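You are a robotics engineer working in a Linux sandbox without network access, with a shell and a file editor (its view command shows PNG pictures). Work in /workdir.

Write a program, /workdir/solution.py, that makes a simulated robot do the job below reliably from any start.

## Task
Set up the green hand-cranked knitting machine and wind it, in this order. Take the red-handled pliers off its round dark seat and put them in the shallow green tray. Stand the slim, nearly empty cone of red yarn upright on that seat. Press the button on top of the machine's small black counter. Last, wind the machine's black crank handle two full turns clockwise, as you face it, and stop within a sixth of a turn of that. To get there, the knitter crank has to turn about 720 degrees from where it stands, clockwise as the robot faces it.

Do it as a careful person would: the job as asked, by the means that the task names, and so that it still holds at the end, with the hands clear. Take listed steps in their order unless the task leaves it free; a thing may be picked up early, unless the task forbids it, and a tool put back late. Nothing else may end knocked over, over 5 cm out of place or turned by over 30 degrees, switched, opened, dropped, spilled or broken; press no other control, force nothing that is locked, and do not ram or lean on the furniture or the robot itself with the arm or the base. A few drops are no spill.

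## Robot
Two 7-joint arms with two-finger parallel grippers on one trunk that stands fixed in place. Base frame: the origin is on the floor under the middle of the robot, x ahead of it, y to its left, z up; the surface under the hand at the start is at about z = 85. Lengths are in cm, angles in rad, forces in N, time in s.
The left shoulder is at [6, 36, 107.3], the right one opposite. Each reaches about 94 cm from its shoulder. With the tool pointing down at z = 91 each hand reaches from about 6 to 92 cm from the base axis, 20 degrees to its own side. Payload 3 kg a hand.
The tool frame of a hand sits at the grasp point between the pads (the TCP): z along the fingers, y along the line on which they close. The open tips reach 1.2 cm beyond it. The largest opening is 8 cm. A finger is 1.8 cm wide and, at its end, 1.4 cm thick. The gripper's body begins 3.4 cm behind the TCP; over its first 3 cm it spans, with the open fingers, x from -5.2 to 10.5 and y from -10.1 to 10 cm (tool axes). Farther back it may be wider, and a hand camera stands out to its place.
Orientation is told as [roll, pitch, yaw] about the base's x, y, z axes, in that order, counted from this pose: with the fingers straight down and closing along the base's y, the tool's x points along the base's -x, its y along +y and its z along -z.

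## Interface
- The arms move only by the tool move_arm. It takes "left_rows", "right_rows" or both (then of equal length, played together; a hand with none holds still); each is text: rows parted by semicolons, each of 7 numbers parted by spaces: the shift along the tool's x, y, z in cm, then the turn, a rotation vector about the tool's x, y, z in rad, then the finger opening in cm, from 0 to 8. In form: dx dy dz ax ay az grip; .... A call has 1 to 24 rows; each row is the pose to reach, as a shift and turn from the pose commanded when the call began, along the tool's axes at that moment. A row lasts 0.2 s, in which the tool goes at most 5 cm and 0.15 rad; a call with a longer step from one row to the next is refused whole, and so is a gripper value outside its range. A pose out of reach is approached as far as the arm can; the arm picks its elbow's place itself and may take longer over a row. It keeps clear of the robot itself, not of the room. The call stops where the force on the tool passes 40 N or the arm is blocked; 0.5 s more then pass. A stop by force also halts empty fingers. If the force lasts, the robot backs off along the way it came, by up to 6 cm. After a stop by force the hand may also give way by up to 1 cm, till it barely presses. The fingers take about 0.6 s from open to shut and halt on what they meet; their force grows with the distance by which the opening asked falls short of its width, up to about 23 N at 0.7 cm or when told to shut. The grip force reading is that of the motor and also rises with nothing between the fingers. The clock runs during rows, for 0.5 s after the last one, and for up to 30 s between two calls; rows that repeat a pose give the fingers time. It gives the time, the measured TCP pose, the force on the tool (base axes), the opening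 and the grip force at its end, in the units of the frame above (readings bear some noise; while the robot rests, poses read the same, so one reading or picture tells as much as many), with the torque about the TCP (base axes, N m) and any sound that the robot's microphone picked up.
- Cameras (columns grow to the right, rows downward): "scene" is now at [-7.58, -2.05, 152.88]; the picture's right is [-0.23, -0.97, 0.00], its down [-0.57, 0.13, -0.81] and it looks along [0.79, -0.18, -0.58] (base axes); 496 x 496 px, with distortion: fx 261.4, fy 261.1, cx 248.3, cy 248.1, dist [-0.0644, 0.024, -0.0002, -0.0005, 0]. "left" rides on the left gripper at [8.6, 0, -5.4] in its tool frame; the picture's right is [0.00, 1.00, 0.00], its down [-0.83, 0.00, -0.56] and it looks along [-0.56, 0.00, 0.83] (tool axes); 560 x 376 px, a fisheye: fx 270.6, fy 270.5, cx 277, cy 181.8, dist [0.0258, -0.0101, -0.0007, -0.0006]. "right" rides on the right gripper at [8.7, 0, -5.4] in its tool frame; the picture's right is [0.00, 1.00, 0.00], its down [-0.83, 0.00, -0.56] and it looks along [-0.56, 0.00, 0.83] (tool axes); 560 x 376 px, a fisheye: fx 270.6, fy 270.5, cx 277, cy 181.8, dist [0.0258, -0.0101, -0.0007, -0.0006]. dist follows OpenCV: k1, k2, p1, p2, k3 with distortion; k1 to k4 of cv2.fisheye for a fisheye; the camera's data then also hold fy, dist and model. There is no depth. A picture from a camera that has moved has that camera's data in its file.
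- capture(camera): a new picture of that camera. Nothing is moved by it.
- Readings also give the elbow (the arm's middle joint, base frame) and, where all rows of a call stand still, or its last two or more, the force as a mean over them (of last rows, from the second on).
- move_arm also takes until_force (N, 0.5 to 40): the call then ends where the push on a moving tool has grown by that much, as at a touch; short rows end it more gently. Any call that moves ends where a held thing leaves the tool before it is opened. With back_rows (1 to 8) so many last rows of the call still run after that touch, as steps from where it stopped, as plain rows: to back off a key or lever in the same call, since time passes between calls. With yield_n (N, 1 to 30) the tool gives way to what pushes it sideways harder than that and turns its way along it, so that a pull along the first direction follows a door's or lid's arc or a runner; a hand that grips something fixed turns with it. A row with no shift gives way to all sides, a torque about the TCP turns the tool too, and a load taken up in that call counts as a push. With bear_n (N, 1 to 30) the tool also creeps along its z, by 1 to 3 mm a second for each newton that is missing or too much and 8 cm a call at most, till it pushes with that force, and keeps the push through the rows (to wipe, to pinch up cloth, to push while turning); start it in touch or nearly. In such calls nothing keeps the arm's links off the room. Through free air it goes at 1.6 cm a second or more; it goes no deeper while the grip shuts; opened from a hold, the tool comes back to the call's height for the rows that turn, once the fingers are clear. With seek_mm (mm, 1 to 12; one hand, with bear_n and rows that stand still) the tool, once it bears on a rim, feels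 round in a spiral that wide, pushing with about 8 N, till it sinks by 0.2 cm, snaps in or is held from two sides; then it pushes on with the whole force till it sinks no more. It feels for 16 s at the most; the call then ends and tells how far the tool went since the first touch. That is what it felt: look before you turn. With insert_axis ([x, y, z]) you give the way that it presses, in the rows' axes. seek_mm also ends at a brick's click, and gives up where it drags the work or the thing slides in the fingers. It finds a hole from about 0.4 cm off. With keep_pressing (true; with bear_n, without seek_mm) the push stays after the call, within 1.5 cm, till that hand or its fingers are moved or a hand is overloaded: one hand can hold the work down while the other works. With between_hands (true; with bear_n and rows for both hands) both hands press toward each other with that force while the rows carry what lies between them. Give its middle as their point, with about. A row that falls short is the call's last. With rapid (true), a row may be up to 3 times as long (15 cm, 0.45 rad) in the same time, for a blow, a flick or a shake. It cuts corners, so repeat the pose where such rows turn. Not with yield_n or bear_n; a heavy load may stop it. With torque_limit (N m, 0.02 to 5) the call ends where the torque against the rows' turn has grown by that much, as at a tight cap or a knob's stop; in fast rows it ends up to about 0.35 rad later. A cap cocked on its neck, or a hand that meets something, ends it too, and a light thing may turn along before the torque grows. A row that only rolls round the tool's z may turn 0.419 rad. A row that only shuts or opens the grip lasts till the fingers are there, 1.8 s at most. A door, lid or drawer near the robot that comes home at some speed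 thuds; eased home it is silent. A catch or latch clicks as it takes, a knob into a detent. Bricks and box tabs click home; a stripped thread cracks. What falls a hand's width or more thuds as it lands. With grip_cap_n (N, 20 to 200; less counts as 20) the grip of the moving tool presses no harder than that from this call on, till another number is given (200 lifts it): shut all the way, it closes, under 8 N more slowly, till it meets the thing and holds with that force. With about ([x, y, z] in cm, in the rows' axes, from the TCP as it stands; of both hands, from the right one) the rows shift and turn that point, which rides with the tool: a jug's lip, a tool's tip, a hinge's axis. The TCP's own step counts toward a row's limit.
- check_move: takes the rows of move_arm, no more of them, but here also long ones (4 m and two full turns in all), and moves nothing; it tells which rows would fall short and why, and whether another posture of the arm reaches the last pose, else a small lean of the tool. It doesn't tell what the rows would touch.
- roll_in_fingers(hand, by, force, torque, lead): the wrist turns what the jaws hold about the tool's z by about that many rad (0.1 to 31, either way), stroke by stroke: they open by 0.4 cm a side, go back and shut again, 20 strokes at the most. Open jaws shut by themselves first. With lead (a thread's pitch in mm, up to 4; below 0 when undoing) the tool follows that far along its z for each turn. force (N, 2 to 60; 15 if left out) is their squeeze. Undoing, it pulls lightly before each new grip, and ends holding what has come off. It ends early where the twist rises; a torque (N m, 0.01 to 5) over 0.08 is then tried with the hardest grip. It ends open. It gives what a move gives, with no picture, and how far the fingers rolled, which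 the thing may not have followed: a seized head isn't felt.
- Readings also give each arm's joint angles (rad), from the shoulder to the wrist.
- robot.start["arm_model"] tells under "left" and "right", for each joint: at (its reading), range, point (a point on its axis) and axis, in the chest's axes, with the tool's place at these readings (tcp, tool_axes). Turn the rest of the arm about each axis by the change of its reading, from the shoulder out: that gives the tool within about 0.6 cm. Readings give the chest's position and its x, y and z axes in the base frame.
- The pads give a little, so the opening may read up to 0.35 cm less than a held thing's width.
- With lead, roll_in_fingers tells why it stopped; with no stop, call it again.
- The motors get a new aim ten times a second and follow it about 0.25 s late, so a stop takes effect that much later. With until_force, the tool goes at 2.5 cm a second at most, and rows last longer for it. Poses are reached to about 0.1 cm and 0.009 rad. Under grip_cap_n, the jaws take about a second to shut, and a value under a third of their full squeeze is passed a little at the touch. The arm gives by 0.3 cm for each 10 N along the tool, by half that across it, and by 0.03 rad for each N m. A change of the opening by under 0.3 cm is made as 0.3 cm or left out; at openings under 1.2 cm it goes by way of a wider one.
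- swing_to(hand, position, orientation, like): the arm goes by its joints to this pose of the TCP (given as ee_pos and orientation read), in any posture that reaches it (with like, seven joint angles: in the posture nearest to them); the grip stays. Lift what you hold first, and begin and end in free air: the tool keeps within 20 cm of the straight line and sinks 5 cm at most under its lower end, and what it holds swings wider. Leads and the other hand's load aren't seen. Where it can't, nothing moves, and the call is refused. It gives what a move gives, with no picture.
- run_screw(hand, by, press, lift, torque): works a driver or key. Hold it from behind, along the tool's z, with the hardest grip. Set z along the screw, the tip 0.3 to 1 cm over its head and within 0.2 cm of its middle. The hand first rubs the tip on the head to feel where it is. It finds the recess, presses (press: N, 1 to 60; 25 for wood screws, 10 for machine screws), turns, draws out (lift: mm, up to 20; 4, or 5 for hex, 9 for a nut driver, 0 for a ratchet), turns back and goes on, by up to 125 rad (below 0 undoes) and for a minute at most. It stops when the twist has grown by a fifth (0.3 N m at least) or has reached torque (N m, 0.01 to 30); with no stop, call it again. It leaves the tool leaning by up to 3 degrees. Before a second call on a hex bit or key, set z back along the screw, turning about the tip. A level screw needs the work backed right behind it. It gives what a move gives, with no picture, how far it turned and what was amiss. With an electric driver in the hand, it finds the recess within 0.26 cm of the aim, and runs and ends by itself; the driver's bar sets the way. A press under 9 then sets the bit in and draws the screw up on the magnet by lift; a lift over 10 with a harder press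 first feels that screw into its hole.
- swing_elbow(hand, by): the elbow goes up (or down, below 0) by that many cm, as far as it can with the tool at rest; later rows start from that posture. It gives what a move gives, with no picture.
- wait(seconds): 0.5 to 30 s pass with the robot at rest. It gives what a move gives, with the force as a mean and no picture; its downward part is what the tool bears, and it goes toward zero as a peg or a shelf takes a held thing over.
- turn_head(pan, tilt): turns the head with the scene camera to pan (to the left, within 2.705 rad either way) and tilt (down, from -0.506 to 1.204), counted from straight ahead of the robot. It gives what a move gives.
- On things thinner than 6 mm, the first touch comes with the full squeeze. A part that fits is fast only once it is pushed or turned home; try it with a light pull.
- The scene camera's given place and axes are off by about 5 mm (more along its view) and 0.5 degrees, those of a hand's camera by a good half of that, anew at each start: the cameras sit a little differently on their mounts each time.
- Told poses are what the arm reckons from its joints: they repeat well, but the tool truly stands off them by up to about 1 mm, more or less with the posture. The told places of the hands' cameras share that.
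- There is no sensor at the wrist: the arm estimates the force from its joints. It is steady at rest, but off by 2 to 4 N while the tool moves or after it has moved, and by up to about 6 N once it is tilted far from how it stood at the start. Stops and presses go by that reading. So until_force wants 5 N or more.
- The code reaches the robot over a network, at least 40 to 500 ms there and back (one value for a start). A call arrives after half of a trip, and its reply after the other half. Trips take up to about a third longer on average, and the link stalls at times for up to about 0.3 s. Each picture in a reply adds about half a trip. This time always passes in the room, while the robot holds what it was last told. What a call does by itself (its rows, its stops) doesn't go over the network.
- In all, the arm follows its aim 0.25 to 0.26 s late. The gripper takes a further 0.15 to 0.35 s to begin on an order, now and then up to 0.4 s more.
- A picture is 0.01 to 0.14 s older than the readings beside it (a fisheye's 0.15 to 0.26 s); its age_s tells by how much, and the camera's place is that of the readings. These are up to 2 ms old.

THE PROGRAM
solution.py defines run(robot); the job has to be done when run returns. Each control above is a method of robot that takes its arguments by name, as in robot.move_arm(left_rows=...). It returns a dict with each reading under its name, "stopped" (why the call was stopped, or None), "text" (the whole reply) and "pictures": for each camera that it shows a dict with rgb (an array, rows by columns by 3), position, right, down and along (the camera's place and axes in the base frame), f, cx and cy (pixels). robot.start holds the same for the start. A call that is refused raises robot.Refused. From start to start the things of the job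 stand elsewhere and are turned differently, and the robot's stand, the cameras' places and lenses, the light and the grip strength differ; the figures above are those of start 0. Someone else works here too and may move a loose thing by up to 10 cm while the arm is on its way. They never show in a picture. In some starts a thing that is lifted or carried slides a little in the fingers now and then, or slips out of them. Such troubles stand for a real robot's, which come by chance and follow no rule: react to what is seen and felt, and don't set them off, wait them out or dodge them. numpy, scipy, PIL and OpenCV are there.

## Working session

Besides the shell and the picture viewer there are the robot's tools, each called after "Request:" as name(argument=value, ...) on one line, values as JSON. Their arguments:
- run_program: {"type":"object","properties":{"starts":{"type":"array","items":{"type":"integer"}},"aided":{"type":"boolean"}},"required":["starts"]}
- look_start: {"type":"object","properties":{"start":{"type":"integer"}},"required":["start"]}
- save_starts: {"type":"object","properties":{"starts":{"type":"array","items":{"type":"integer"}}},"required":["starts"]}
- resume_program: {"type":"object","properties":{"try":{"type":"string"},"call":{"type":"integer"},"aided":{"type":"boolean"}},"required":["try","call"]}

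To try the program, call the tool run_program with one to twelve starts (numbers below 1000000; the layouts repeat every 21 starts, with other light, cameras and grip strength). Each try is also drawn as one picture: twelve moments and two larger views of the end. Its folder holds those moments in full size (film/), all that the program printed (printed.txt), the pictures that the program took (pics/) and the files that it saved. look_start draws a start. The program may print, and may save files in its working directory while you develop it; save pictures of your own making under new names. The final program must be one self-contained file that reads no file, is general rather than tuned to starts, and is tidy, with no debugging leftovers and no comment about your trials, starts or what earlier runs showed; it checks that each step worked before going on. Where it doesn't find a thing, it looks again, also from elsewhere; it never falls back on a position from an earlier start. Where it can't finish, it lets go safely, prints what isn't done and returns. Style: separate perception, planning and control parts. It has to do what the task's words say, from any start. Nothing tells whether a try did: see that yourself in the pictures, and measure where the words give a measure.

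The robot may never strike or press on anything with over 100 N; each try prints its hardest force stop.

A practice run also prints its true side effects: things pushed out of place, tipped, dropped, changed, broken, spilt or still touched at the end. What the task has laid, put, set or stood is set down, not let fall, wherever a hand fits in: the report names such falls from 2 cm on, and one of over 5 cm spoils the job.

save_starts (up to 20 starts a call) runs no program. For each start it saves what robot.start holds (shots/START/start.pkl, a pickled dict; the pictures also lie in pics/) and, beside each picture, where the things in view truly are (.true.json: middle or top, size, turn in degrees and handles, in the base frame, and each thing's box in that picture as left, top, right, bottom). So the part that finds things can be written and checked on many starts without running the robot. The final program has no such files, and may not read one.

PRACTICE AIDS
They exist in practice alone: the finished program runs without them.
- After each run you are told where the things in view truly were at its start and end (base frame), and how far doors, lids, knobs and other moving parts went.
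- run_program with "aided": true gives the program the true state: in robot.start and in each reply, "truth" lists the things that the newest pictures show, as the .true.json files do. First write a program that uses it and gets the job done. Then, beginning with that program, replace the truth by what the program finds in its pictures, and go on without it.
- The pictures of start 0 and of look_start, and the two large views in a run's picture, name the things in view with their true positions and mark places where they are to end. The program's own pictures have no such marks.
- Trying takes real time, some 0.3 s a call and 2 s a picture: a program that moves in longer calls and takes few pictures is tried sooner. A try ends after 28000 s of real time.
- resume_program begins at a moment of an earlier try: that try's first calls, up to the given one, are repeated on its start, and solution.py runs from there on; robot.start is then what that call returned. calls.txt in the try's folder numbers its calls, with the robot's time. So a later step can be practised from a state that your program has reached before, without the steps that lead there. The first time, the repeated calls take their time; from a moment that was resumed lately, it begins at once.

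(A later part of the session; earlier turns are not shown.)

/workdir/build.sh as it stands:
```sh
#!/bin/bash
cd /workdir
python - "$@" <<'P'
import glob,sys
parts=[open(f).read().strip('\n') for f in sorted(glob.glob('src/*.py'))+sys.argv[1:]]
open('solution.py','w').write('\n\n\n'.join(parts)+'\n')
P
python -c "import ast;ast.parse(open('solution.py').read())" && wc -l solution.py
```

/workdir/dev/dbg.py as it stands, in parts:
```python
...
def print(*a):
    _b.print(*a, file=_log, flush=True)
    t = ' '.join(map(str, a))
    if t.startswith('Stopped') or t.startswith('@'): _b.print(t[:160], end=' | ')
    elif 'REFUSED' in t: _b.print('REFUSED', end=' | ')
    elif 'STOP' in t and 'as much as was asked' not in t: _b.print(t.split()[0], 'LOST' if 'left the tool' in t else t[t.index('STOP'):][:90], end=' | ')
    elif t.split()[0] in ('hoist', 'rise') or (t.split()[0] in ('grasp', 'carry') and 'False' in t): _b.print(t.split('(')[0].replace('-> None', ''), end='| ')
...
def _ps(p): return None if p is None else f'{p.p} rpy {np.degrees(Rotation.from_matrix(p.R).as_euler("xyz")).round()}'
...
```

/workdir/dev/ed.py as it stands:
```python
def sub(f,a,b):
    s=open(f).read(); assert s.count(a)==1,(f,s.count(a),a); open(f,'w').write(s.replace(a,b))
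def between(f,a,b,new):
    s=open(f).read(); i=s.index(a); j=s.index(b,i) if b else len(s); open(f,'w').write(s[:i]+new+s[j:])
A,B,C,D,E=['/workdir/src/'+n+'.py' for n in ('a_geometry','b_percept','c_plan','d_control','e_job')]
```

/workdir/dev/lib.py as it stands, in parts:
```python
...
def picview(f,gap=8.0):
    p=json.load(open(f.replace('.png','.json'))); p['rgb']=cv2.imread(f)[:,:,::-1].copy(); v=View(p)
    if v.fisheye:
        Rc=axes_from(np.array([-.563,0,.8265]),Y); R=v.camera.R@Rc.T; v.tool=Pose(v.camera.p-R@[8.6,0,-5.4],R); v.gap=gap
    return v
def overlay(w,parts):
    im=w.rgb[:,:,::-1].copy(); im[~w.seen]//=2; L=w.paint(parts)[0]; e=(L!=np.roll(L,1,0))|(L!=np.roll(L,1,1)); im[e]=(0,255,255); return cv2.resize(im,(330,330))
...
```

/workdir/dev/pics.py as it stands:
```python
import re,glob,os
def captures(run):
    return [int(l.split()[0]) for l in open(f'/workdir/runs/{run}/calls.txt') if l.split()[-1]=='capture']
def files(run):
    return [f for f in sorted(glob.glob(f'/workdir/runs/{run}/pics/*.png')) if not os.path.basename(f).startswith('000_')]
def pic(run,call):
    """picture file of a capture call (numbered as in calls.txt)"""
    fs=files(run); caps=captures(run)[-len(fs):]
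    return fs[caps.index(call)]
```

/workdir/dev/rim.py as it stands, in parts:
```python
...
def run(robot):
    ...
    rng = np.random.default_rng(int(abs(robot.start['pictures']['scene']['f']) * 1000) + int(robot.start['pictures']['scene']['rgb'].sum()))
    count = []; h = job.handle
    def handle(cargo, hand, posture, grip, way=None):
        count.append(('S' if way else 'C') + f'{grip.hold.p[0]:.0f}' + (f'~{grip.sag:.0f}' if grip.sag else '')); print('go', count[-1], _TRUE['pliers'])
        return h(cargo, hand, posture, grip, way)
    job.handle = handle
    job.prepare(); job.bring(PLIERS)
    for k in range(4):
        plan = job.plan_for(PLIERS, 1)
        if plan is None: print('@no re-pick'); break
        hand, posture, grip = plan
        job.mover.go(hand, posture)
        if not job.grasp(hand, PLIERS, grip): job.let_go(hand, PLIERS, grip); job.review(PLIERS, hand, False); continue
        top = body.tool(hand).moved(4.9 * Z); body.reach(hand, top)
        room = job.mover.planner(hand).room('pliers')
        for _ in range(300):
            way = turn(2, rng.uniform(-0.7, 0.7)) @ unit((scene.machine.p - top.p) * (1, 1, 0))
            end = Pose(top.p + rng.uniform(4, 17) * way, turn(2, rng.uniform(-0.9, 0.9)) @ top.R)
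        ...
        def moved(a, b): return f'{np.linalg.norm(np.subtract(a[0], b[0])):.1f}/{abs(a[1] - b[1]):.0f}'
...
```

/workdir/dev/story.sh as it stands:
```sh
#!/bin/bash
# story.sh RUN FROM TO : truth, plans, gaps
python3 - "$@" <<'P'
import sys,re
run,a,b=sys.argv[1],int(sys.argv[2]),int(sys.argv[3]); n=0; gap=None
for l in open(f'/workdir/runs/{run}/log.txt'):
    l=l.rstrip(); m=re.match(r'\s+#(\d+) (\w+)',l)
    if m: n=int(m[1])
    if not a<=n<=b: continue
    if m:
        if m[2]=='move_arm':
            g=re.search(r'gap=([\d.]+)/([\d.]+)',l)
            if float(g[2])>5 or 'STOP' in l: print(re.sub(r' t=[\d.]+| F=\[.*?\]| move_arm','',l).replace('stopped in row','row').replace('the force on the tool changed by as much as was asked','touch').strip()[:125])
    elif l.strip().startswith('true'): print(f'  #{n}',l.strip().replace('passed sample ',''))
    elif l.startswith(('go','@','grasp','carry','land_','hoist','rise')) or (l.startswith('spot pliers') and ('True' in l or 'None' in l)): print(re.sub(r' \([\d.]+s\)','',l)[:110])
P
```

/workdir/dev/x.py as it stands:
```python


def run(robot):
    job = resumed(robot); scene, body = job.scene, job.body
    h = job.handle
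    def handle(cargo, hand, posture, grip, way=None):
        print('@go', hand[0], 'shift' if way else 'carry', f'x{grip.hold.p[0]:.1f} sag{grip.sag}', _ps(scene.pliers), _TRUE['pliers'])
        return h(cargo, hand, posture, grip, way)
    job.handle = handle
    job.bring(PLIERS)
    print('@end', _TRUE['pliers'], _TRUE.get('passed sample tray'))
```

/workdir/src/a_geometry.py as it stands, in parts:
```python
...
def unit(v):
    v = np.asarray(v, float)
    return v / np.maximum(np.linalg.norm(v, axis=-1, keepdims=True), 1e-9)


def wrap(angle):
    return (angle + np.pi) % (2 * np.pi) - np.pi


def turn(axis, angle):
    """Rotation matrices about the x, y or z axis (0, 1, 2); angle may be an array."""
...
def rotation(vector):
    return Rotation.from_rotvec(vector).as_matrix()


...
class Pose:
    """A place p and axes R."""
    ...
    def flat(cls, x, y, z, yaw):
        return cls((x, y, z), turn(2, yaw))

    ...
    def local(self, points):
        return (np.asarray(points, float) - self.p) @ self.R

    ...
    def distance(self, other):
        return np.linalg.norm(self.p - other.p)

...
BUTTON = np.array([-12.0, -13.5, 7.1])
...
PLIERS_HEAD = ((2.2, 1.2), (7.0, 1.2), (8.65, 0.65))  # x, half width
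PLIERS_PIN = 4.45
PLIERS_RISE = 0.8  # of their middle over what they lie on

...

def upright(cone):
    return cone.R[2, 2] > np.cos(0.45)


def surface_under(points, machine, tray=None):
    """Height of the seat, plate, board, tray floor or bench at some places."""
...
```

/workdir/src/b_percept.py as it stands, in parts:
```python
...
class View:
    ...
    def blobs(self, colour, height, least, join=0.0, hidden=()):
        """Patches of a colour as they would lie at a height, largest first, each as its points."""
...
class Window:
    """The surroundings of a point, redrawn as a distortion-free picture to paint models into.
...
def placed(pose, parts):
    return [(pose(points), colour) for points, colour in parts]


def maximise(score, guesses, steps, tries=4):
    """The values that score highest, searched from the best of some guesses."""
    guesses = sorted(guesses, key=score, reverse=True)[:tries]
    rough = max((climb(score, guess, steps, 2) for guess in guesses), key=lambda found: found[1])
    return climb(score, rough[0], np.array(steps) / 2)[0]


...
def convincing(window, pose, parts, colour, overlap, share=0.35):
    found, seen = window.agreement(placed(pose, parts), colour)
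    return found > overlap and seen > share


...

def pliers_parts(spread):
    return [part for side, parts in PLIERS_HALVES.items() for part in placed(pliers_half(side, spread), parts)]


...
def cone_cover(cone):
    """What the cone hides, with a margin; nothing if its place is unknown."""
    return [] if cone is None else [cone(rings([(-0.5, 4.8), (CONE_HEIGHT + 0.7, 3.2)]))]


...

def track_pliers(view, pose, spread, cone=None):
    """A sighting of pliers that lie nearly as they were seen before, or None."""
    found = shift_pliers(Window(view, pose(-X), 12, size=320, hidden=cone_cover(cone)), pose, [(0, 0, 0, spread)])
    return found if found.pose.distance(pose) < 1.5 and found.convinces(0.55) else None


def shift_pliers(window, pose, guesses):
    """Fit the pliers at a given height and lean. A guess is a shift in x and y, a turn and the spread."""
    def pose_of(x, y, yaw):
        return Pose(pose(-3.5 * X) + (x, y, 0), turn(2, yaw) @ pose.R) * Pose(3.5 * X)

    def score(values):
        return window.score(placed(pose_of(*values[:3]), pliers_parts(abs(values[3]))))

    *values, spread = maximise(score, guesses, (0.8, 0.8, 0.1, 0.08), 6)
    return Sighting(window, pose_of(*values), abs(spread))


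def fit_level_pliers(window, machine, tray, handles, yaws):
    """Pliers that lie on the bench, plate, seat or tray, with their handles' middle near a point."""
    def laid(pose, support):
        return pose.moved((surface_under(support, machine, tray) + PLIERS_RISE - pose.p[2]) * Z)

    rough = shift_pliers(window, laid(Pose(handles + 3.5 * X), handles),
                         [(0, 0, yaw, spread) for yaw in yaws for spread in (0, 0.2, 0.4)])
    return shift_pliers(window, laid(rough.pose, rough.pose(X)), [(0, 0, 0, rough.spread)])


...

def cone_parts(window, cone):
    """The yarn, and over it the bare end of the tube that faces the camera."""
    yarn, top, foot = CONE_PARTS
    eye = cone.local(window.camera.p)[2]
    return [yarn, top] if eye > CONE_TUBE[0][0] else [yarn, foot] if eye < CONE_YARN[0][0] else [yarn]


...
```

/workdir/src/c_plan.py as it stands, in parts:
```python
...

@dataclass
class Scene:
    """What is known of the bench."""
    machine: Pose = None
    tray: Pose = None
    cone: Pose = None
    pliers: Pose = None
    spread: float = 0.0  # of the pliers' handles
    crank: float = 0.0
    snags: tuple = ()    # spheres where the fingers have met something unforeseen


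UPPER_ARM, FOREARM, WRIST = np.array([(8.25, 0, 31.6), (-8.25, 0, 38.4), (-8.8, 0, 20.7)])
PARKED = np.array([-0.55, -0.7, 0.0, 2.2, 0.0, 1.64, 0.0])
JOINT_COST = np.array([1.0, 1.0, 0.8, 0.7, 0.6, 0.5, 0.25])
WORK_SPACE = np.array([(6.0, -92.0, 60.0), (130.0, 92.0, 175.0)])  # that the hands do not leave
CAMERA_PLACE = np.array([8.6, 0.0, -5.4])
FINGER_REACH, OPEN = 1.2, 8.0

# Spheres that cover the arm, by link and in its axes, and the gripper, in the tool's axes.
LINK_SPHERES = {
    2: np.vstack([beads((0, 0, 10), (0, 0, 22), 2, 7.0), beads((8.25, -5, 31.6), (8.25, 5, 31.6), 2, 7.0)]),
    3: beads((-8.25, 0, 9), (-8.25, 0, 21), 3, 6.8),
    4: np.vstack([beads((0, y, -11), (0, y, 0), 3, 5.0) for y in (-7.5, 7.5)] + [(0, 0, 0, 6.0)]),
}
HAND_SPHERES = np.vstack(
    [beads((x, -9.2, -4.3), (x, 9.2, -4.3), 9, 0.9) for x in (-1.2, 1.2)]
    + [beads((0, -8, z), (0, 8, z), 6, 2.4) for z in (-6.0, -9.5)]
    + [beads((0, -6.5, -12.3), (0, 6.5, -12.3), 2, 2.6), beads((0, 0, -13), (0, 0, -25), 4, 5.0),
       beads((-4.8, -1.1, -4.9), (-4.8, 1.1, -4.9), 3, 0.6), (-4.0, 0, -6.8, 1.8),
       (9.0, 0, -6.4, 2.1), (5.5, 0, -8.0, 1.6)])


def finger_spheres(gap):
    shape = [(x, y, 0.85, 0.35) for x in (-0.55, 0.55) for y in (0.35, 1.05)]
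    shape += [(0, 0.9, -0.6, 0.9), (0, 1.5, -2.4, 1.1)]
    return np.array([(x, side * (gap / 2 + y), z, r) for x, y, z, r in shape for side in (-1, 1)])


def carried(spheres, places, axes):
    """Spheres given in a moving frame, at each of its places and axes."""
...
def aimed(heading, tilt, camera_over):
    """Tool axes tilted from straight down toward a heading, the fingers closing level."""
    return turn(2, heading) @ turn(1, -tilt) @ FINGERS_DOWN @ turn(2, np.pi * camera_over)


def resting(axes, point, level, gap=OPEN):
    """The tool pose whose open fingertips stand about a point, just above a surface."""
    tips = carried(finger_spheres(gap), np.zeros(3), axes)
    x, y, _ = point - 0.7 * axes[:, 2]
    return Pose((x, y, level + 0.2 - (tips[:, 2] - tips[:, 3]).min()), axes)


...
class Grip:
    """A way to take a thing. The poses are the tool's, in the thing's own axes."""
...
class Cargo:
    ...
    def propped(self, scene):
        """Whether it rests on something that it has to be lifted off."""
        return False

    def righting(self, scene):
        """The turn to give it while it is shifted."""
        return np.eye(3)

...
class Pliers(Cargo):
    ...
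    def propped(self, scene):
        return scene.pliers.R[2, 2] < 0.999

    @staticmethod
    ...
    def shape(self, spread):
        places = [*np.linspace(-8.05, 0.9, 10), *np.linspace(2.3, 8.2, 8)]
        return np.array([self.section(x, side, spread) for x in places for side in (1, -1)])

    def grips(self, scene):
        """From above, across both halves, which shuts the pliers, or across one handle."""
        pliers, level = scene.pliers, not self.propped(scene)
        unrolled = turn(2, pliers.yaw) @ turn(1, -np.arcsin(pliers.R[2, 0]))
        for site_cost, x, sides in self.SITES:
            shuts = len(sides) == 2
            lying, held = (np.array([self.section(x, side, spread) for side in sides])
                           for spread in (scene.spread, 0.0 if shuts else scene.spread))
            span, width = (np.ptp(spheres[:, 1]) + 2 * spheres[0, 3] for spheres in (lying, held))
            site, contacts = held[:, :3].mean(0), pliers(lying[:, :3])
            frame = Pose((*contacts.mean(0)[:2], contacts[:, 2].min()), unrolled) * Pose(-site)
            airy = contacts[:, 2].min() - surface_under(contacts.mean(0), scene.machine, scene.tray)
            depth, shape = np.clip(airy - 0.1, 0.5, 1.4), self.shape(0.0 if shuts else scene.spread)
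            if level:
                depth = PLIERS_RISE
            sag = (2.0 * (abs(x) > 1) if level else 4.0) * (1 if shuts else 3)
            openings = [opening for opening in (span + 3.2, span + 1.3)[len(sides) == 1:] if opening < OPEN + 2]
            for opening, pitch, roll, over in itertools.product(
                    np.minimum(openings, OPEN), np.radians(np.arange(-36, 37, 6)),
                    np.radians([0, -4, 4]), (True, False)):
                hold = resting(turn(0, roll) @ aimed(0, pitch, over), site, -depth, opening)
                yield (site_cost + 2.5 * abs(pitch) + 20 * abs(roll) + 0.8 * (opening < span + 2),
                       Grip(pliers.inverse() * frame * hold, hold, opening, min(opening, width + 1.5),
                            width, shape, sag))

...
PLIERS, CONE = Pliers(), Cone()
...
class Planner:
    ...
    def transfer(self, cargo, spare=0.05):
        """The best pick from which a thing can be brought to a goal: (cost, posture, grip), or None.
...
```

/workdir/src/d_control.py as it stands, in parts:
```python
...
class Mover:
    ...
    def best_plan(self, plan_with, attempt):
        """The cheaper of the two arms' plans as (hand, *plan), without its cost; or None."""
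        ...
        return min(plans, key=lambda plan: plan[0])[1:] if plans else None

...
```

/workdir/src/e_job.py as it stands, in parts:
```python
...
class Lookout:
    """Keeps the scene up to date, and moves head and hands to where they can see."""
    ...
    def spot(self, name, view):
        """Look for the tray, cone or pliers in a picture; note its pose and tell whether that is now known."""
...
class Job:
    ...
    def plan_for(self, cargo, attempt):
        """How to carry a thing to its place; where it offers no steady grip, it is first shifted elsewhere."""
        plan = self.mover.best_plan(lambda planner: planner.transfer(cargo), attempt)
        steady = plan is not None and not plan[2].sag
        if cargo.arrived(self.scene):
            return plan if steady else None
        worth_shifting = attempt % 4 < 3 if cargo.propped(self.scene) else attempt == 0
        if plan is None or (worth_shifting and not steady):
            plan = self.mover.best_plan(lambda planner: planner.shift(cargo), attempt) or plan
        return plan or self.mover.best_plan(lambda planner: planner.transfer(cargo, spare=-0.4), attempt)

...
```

View /tmp/show.png

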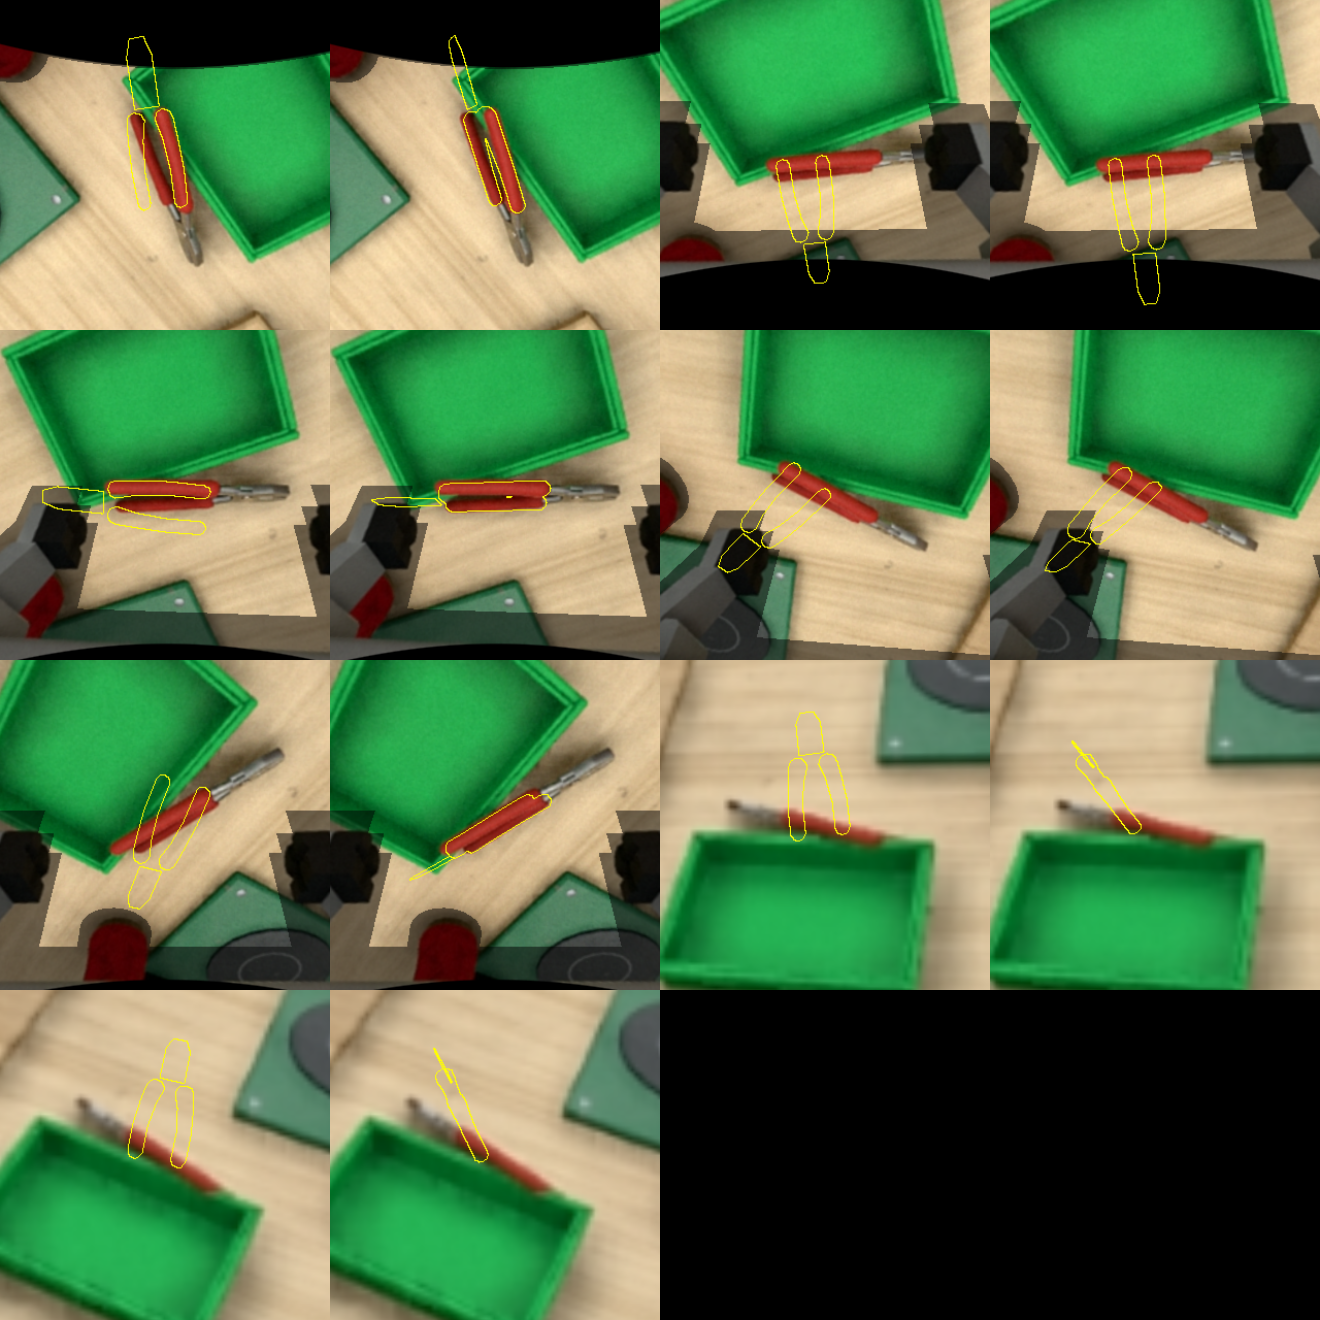

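```bash
cd /workdir && cp -r src old/src_031 && cat > /tmp/e.py <<'P'
exec(open('/workdir/dev/ed.py').read())
between(B,'@dataclass\nclass Sighting:','def track_pliers','''@dataclass
class Sighting:
    """The pliers' pose and spread as fitted to a window."""
    window: Window
    pose: Pose
    spread: float

    def score(self):
        return self.window.score(placed(self.pose, pliers_parts(self.spread)))

    def convinces(self, overlap):
        return convincing(self.window, self.pose, pliers_parts(self.spread), "red", overlap, 0.5)

    def agrees(self, other):
        return self.pose.distance(other.pose) < 4 and abs(wrap(self.pose.yaw - other.pose.yaw)) < 0.5

    def parallax(self, other):
        return np.linalg.norm(unit(self.window.camera.p - self.pose.p) - unit(other.window.camera.p - self.pose.p))


def find_pliers(view, machine, tray=None, cone=None, guess=None):
    """A sighting of the pliers, or None. They are looked for near a guess first.

    They are taken to lie level or, failing that and by the tray, to lean on its wall.
    """
    hidden = cone_cover(cone)
    if guess is not None:
        window = Window(view, guess(-X), 12, size=320, hidden=hidden)
        found = fit_lying_pliers(window, machine, tray, guess(-3.5 * X), [guess.yaw])
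        if found.pose.distance(guess) < 1.5 and found.convinces(0.6):
            return found
    for patch in view.blobs("grip", machine.p[2] + 2, 4, join=4, hidden=hidden)[:6]:
        if np.ptp(patch, axis=0).max() > 24:
            continue
        height = surface_under(patch.mean(0), machine, tray) + PLIERS_RISE
        ray = patch.mean(0) - view.camera.p
        middle = view.camera.p + ray * (height - view.camera.p[2]) / ray[2]
        window = Window(view, middle, 15, size=320, hidden=hidden)
        fit_rolled = partial(fit_lying_pliers, window, machine, tray, middle, np.arange(0, 6.28, 0.2))
        found = fit_rolled(0.0)
        if tray is not None and np.linalg.norm(middle - tray.p) < 20 and not found.convinces(0.55):
            leaning = max(map(fit_rolled, (-1.2, -0.7, 0.7, 1.2)), key=Sighting.score)
            if leaning.convinces(0.55):
                return leaning
        if found.convinces(0.4):
            return found
    return None


''')
between(B,'def fit_level_pliers','def cone_parts','''def fit_lying_pliers(window, machine, tray, handles, yaws, roll=0.0):
    """Pliers that lie on the bench, plate, seat or tray, with their handles' middle near a point."""
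    def laid(pose, support):
        height = surface_under(support, machine, tray) + PLIERS_RISE + 1.6 * abs(np.sin(roll))
        return pose.moved((height - pose.p[2]) * Z)

    rough = shift_pliers(window, laid(Pose(handles + 3.5 * X, turn(0, roll)), handles),
                         [(0, 0, yaw, spread) for yaw in yaws for spread in (0, 0.2, 0.4)])
    return shift_pliers(window, laid(rough.pose, rough.pose(X)), [(0, 0, 0, rough.spread)])


def surely_level(sighting, machine):
    """Whether pliers lie well on the machine's plate, where nothing can prop them up."""
    outline = machine.local(sighting.pose(np.vstack([points for points, _ in pliers_parts(sighting.spread)])))
    on_plate = all(surface_under(sighting.pose(x * X), machine) > machine.p[2] for x in (-2, 4))
    by_counter = (np.abs(outline - BUTTON)[:, :2] < (3, 4.5)).all(1).any()
    return is_level(sighting.pose) and on_plate and not by_counter and sighting.convinces(0.66)


def fit_leaning_pliers(sightings, machine, tray):
    """From sightings made from different places, the pliers as they truly lie, level or propped up."""
    first, windows = sightings[0], [sighting.window for sighting in sightings]
    handles = Pose(first.pose(-3.5 * X), turn(2, first.pose.yaw))

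    def pose_of(values):
        return handles * Pose(values[:3], rotation(values[3:6])) * Pose(3.5 * X)

    def score(values):
        pose = pose_of(values)
        parts, ends = placed(pose, pliers_parts(abs(values[6]))), pose([(-8, -2, 0), (-8, 2, 0), (0, 0, 0), (8, 0, 0)])
        sunk = np.maximum(surface_under(ends, machine, tray) + 0.1 - ends[:, 2], 0).sum()
        return sum(window.score(parts) for window in windows) - 1000 * sunk

    rising = unit(handles.local(first.window.camera.p))
    guesses = [(*rise * rising, roll, pitch, 0, first.spread) for rise in (0, 1.2, 2.4, 3.6)
               for roll in (0, -0.4, 0.4, -0.9, 0.9) for pitch in (0, -0.25, 0.25)]
    values = maximise(score, guesses, (0.6, 0.6, 0.6, 0.15, 0.08, 0.06, 0.06), 8)
    if is_level(first.pose) and values[2] < 0.9 and abs(values[3]) < 0.22 and abs(values[4]) < 0.09:
        return first
    return Sighting(first.window, pose_of(values), abs(values[6]))


''')
sub(A,'''def upright(cone):''','''def is_level(pliers):
    return pliers.R[2, 2] > 0.999


def upright(cone):''')
sub(C,'''        return scene.pliers.R[2, 2] < 0.999
''','''        return not is_level(scene.pliers)

    def better_shifted(self, scene, attempt):
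        """Propped pliers mostly are, but not with their jaws up: lifted by those, they hook what they lie on."""
        if not self.propped(scene):
            return super().better_shifted(scene, attempt)
        return (attempt % 4 == 3) == (scene.pliers.R[2, 0] > 0.12)
''')
sub(C,'''    def righting(self, scene):
        """The turn to give it while it is shifted."""''','''    def better_shifted(self, scene, attempt):
        """Whether to shift it first, where it offers only grips in which it may sag."""
        return attempt == 0

    def righting(self, scene):
        """The turn to give it while it is shifted."""''')
sub(C,'''            depth, shape = np.clip(airy - 0.1, 0.5, 1.4), self.shape(0.0 if shuts else scene.spread)
            if level:
                depth = PLIERS_RISE
            sag = (2.0 * (abs(x) > 1) if level else 4.0) * (1 if shuts else 3)
            openings = [opening for opening in (span + 3.2, span + 1.3)[len(sides) == 1:] if opening < OPEN + 2]
            for opening, pitch, roll, over in itertools.product(
                    np.minimum(openings, OPEN), np.radians(np.arange(-36, 37, 6)),
                    np.radians([0, -4, 4]), (True, False)):
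                hold = resting(turn(0, roll) @ aimed(0, pitch, over), site, -depth, opening)
                yield (site_cost + 2.5 * abs(pitch) + 20 * abs(roll) + 0.8 * (opening < span + 2),
                       Grip(''','''            shape = self.shape(0.0 if shuts else scene.spread)
            if level:
                depths, sag = [PLIERS_RISE], 2.0 * (abs(x) > 1) * (1 if shuts else 3)
            else:
                depths, sag = np.clip(airy - 0.1, 0.5, (1.4, 0.7)), 4 + 2 * abs(x) if shuts else 12.0
            openings = [opening for opening in (span + 3.2, span + 1.3)[len(sides) == 1:] if opening < OPEN + 2]
            for depth, opening, pitch, roll, over in itertools.product(
                    depths, np.minimum(openings, OPEN), np.radians(np.arange(-36, 37, 6)),
                    np.radians([0, -4, 4]), (True, False)):
                hold = resting(turn(0, roll) @ aimed(0, pitch, over), site, -depth, opening)
                yield (site_cost + 2.5 * abs(pitch) + 20 * abs(roll) + 0.8 * (opening < span + 2) + depths[0] - depth,
                       Grip(''')
sub(E,'''        worth_shifting = attempt % 4 < 3 if cargo.propped(self.scene) else attempt == 0
        if plan is None or (worth_shifting and not steady):''','''        if plan is None or (not steady and cargo.better_shifted(self.scene, attempt)):''')
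P
python /tmp/e.py && grep -n fit_level src/*.py dev/*.py | head; cat > /tmp/t1.py <<'P'
exec(open('/workdir/dev/lib.py').read()); sys.path.insert(0,'/workdir/dev')
from pics import pic
m=Pose.flat(80.81,0,85,0); tray=Pose.flat(46.17,16.22,85,np.radians(87)); cone=Pose([60.64,-7.22,85])
def rpy(p): return np.degrees(Rotation.from_matrix(p.R).as_euler('xyz')).round()
sc=Scene(m,tray,cone,Pose.flat(55,16,85.8,1.2)); L=Lookout(None,None,sc); ims=[]
for c in (65,67,69,71,73,76,78):
    v=picview(pic('031_start6',c)); t=time.time()
    f=find_pliers(v,m,tray,cone,None); t=time.time()-t
    r=L.spot('pliers',v)
    print(c,f and (f.pose.p,rpy(f.pose)),f'{t:.1f}s',r,sc.pliers.p,rpy(sc.pliers),round(sc.spread,2))
    w=Window(v,np.array([56,14,86.]),15,size=320); ims.append(overlay(w,placed(sc.pliers,pliers_parts(sc.spread))))
while len(ims)%4: ims.append(ims[0]*0)
cv2.imwrite('/tmp/show.png',np.vstack([np.hstack(ims[i:i+4]) for i in range(0,len(ims),4)]))
P
python /tmp/t1.py
```

```text
65 (array([56.09, 15.08, 87.29]), array([69.,  0., 75.])) 0.7s False [56.09 15.08 87.29] [69.  0. 75.] 1.2
67 (array([56.42, 16.62, 87.29]), array([69.,  0., 73.])) 0.7s True [56.42 16.29 87.13] [56.  6. 71.] 0.22
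69 (array([56.57, 16.42, 86.83]), array([40.,  0., 73.])) 0.7s True [56.5  16.29 87.13] [56.  6. 71.] 0.23
71 (array([56.32, 16.76, 87.29]), array([69.,  0., 74.])) 0.7s True [56.45 16.13 87.13] [56.  6. 70.] 0.38
73 (array([56.45, 16.56, 87.29]), array([69.,  0., 73.])) 0.7s True [56.45 15.73 87.13] [56.  6. 71.] 0.3
76 None 0.9s False [56.45 15.73 87.13] [56.  6. 71.] 0.3
78 None 0.8s False [56.45 15.73 87.13] [56.  6. 71.] 0.3
```

View /tmp/show.png

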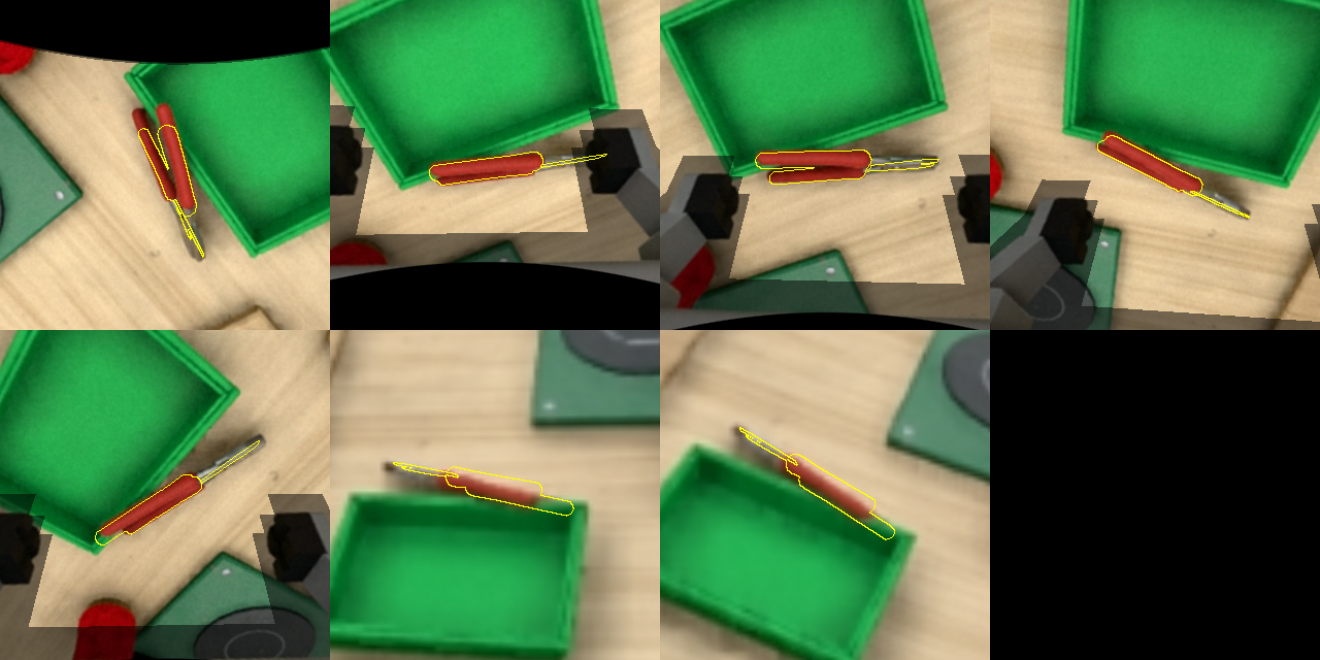

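```bash
cd /workdir && grep -h 'spot pliers True' runs/*/log.txt | grep -o 'spread [0-9.]*' | awk '{printf "%.1f\n",$2}' | sort | uniq -c; sed -n 60,68p runs/031_start6/calls.txt
```

```text
    772 0.0
     62 0.1
     16 0.2
      1 0.3
      7 0.5
60 94.3 s move_arm
61 96.0 s move_arm
62 98.5 s move_arm
63 100.3 s move_arm
64 102.1 s move_arm
65 102.2 s capture
66 105.5 s swing_to
67 105.6 s capture
68 107.1 s swing_to
```

```bash
cd /workdir && cat > /tmp/e.py <<'P'
exec(open('/workdir/dev/ed.py').read())
sub(A,'''PLIERS_PIN = 4.45
''','''PLIERS_PIN, PLIERS_WIDEST = 4.45, 0.55  # the pin's x, and the angle to which they open
''')
sub(B,'''def pliers_parts(spread):
    return''','''def possible(spread):
    return min(abs(spread), PLIERS_WIDEST)


def pliers_parts(spread):
    return''')
sub(B,'pliers_parts(abs(values[3]))))','pliers_parts(possible(values[3]))))')
sub(B,'return Sighting(window, pose_of(*values), abs(spread))','return Sighting(window, pose_of(*values), possible(spread))')
sub(B,'''        parts, ends = placed(pose, pliers_parts(abs(values[6]))), pose([(-8, -2, 0), (-8, 2, 0), (0, 0, 0), (8, 0, 0)])
''','''        parts = placed(pose, pliers_parts(possible(values[6])))
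        ends = pose([(-8, -2, 0), (-8, 2, 0), (0, 0, 0), (8, 0, 0)])
''')
sub(B,'pose_of(values), abs(values[6]))','pose_of(values), possible(values[6]))')
P
python /tmp/e.py && python /tmp/t1.py && ./build.sh dev/dbg.py dev/res.py dev/x.py
```

```text
65 (array([56.6 , 16.72, 86.83]), array([40.,  0., 72.])) 0.7s False [56.6  16.72 86.83] [40.  0. 72.] 0.0
67 (array([56.42, 16.62, 87.29]), array([69.,  0., 73.])) 0.7s True [56.42 16.29 87.13] [56.  6. 71.] 0.22
69 (array([56.57, 16.42, 86.83]), array([40.,  0., 73.])) 0.7s True [56.5  16.29 87.13] [56.  6. 71.] 0.23
71 (array([56.32, 16.76, 87.29]), array([69.,  0., 74.])) 0.7s True [56.45 16.13 87.13] [56.  6. 70.] 0.38
73 (array([56.45, 16.56, 87.29]), array([69.,  0., 73.])) 0.7s True [56.45 15.73 87.13] [56.  6. 71.] 0.3
76 None 0.9s False [56.45 15.73 87.13] [56.  6. 71.] 0.3
78 None 0.7s False [56.45 15.73 87.13] [56.  6. 71.] 0.3
2202 solution.py
```

Request:
resume_program(try="031_start6", call=64, aided=true)

```text
start 6: the program ran to its end; ended at 244 s after 91 calls; force stops 0; side effects: pliers tipped; picture: runs/032_start6/film.png
truly, at the start (base frame, cm): pliers middle [79.7, -1.1, 87.9], turned 105.0 degrees; passed sample tray top [46.3, 16.1, 85.4], turned 88.0 degrees; nearly empty cone middle [60.8, -6.8, 93.7], turned 94.0 degrees; knitter supply seat top [81.0, 0.0, 87.1], turned -90.0 degrees; knitter zero button middle [69.0, -13.5, 91.6], slid to -0.0 (shut 0.0, open 0.4); knitter crank middle [62.8, -27.0, 99.0], turned to 0.0 degrees (shut 0.0, open 360.0); knitter cam ring middle [82.0, -27.2, 110.3], turned to 0.0 degrees (shut 0.0, open 360.0); passed sample tray middle [46.3, 16.1, 86.7], turned 88.0 degrees; wax ring middle [39.0, -24.8, 85.8], turned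 90.0 degrees
truly, at the end (base frame, cm): pliers middle [46.1, 17.3, 86.2], turned 58.0 degrees; passed sample tray top [45.8, 16.0, 85.4], turned 86.0 degrees; nearly empty cone middle [60.8, -6.8, 93.7], turned 94.0 degrees; knitter supply seat top [81.0, 0.0, 87.1], turned -90.0 degrees; knitter zero button middle [69.0, -13.5, 91.6], slid to -0.0 (shut 0.0, open 0.4); knitter crank middle [62.8, -27.0, 99.0], turned to 0.0 degrees (shut 0.0, open 360.0); passed sample tray middle [45.8, 16.0, 86.7], turned 86.0 degrees; hand winder crank middle [56.7, 50.5, 90.2], turned to 0.0 degrees (shut 0.0, open 360.0); hand winder platter middle [68.0, 50.5, 98.7], turned to 0.0 degrees (shut 0.0, open 360.0)
truly, parts that move: knitter zero button slides from 0 (shut) to 4 (open) mm: -0 at the start, -0 to -0 on the way, -0 at the end; knitter crank turns from 0 (shut) to 360 (open) degrees: 0 at the start, 0 to 0 on the way, 0 at the end; knitter cam ring turns from 0 (shut) to 360 (open) degrees: 0 at the start, 0 to 0 on the way, 0 at the end; hand winder crank turns from 0 (shut) to 360 (open) degrees: 0 at the start, 0 to 0 on the way, 0 at the end; hand winder platter turns from 0 (shut) to 360 (open) degrees: 0 at the start, 0 to 0 on the way, 0 at the end; guides drawer slides from 0 (shut) to 360 (open) mm: 0 at the start, 0 to 0 on the way, 0 at the end
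@go l shift x6.3 sag0.0 [56.68 16.33 86.33] rpy [52.  8. 70.] ([57.0, 15.9, 86.5], 69.0, 49) | grasp left pliers  -> False | @go l shift x6.5 sag0.0 [56.41 15.9  86.65] rpy [52.  2. 70.] ([57.0, 15.9, 86.5], 69.0, 49) | #58 LOST | @go l carry x0.3 sag0.0 [59.4  15.82 85.8 ] rpy [ 0.  0. 87.] ([58.5, 15.8, 85.8], 87.0, 179) | @end ([46.1, 17.3, 86.2], 58.0, 179) ([45.8, 16.0, 86.7], 86.0, 0) |
```

```bash
cd /workdir && dev/story.sh 032_start6 20 66
```

```text
spot pliers False None spread 0.00
spot pliers False None spread 0.00
spot pliers False None spread 0.00
spot pliers False None spread 0.00
spot pliers False None spread 0.00
spot pliers False None spread 0.00
spot pliers True [56.68 16.33 86.33] rpy [52.  8. 70.] spread 0.12
@go l shift x6.3 sag0.0 [56.68 16.33 86.33] rpy [52.  8. 70.] ([57.0, 15.9, 86.5], 69.0, 49)
spot pliers True [56.38 15.43 86.33] rpy [52.  8. 70.] spread 0.12
grasp left pliers  -> False
spot pliers True [56.41 15.9  86.65] rpy [52.  2. 70.] spread 0.13
@go l shift x6.5 sag0.0 [56.41 15.9  86.65] rpy [52.  2. 70.] ([57.0, 15.9, 86.5], 69.0, 49)
spot pliers True [56.38 16.36 86.65] rpy [52.  2. 71.] spread 0.14
#56 l n=8 p=[58.64, 22.38, 86.74] o=[0.11, -0.002, 1.234] gap=2.32/12.7
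#57 l n=2 p=[58.64, 22.38, 86.75] o=[0.108, -0.002, 1.234] gap=2.22/37.2
grasp left pliers  -> True
#58 l n=15 p=[58.58, 22.4, 89.44] o=[0.108, -0.003, 1.234] gap=0.0/28.2 STOP row 3 (left hand): the held thing left the tool;
#59 l n=6 p=[59.17, 22.17, 101.46] o=[0.108, -0.003, 1.234] gap=0.0/27.4
  #61 true pliers [58.5, 15.8, 85.8] 87.0 179
  #61 true tray [45.9, 16.0, 86.7] 86.0 0
```

```bash
cd /workdir && python - <<'P'
exec(open('/workdir/dev/ed.py').read())
sub('/workdir/dev/rim.py',"plan = job.plan_for(PLIERS, 1)\n","plan = job.mover.best_plan(lambda p: p.transfer(PLIERS), 0)\n")
sub('/workdir/dev/rim.py',"print('go', count[-1], _TRUE['pliers'])","print('go', count[-1], _TRUE['pliers'], _ps(scene.pliers), _TRUE['passed sample tray'] if 'passed sample tray' in _TRUE else '')")
P
./build.sh dev/dbg.py dev/rim.py
```

```text
2223 solution.py
```

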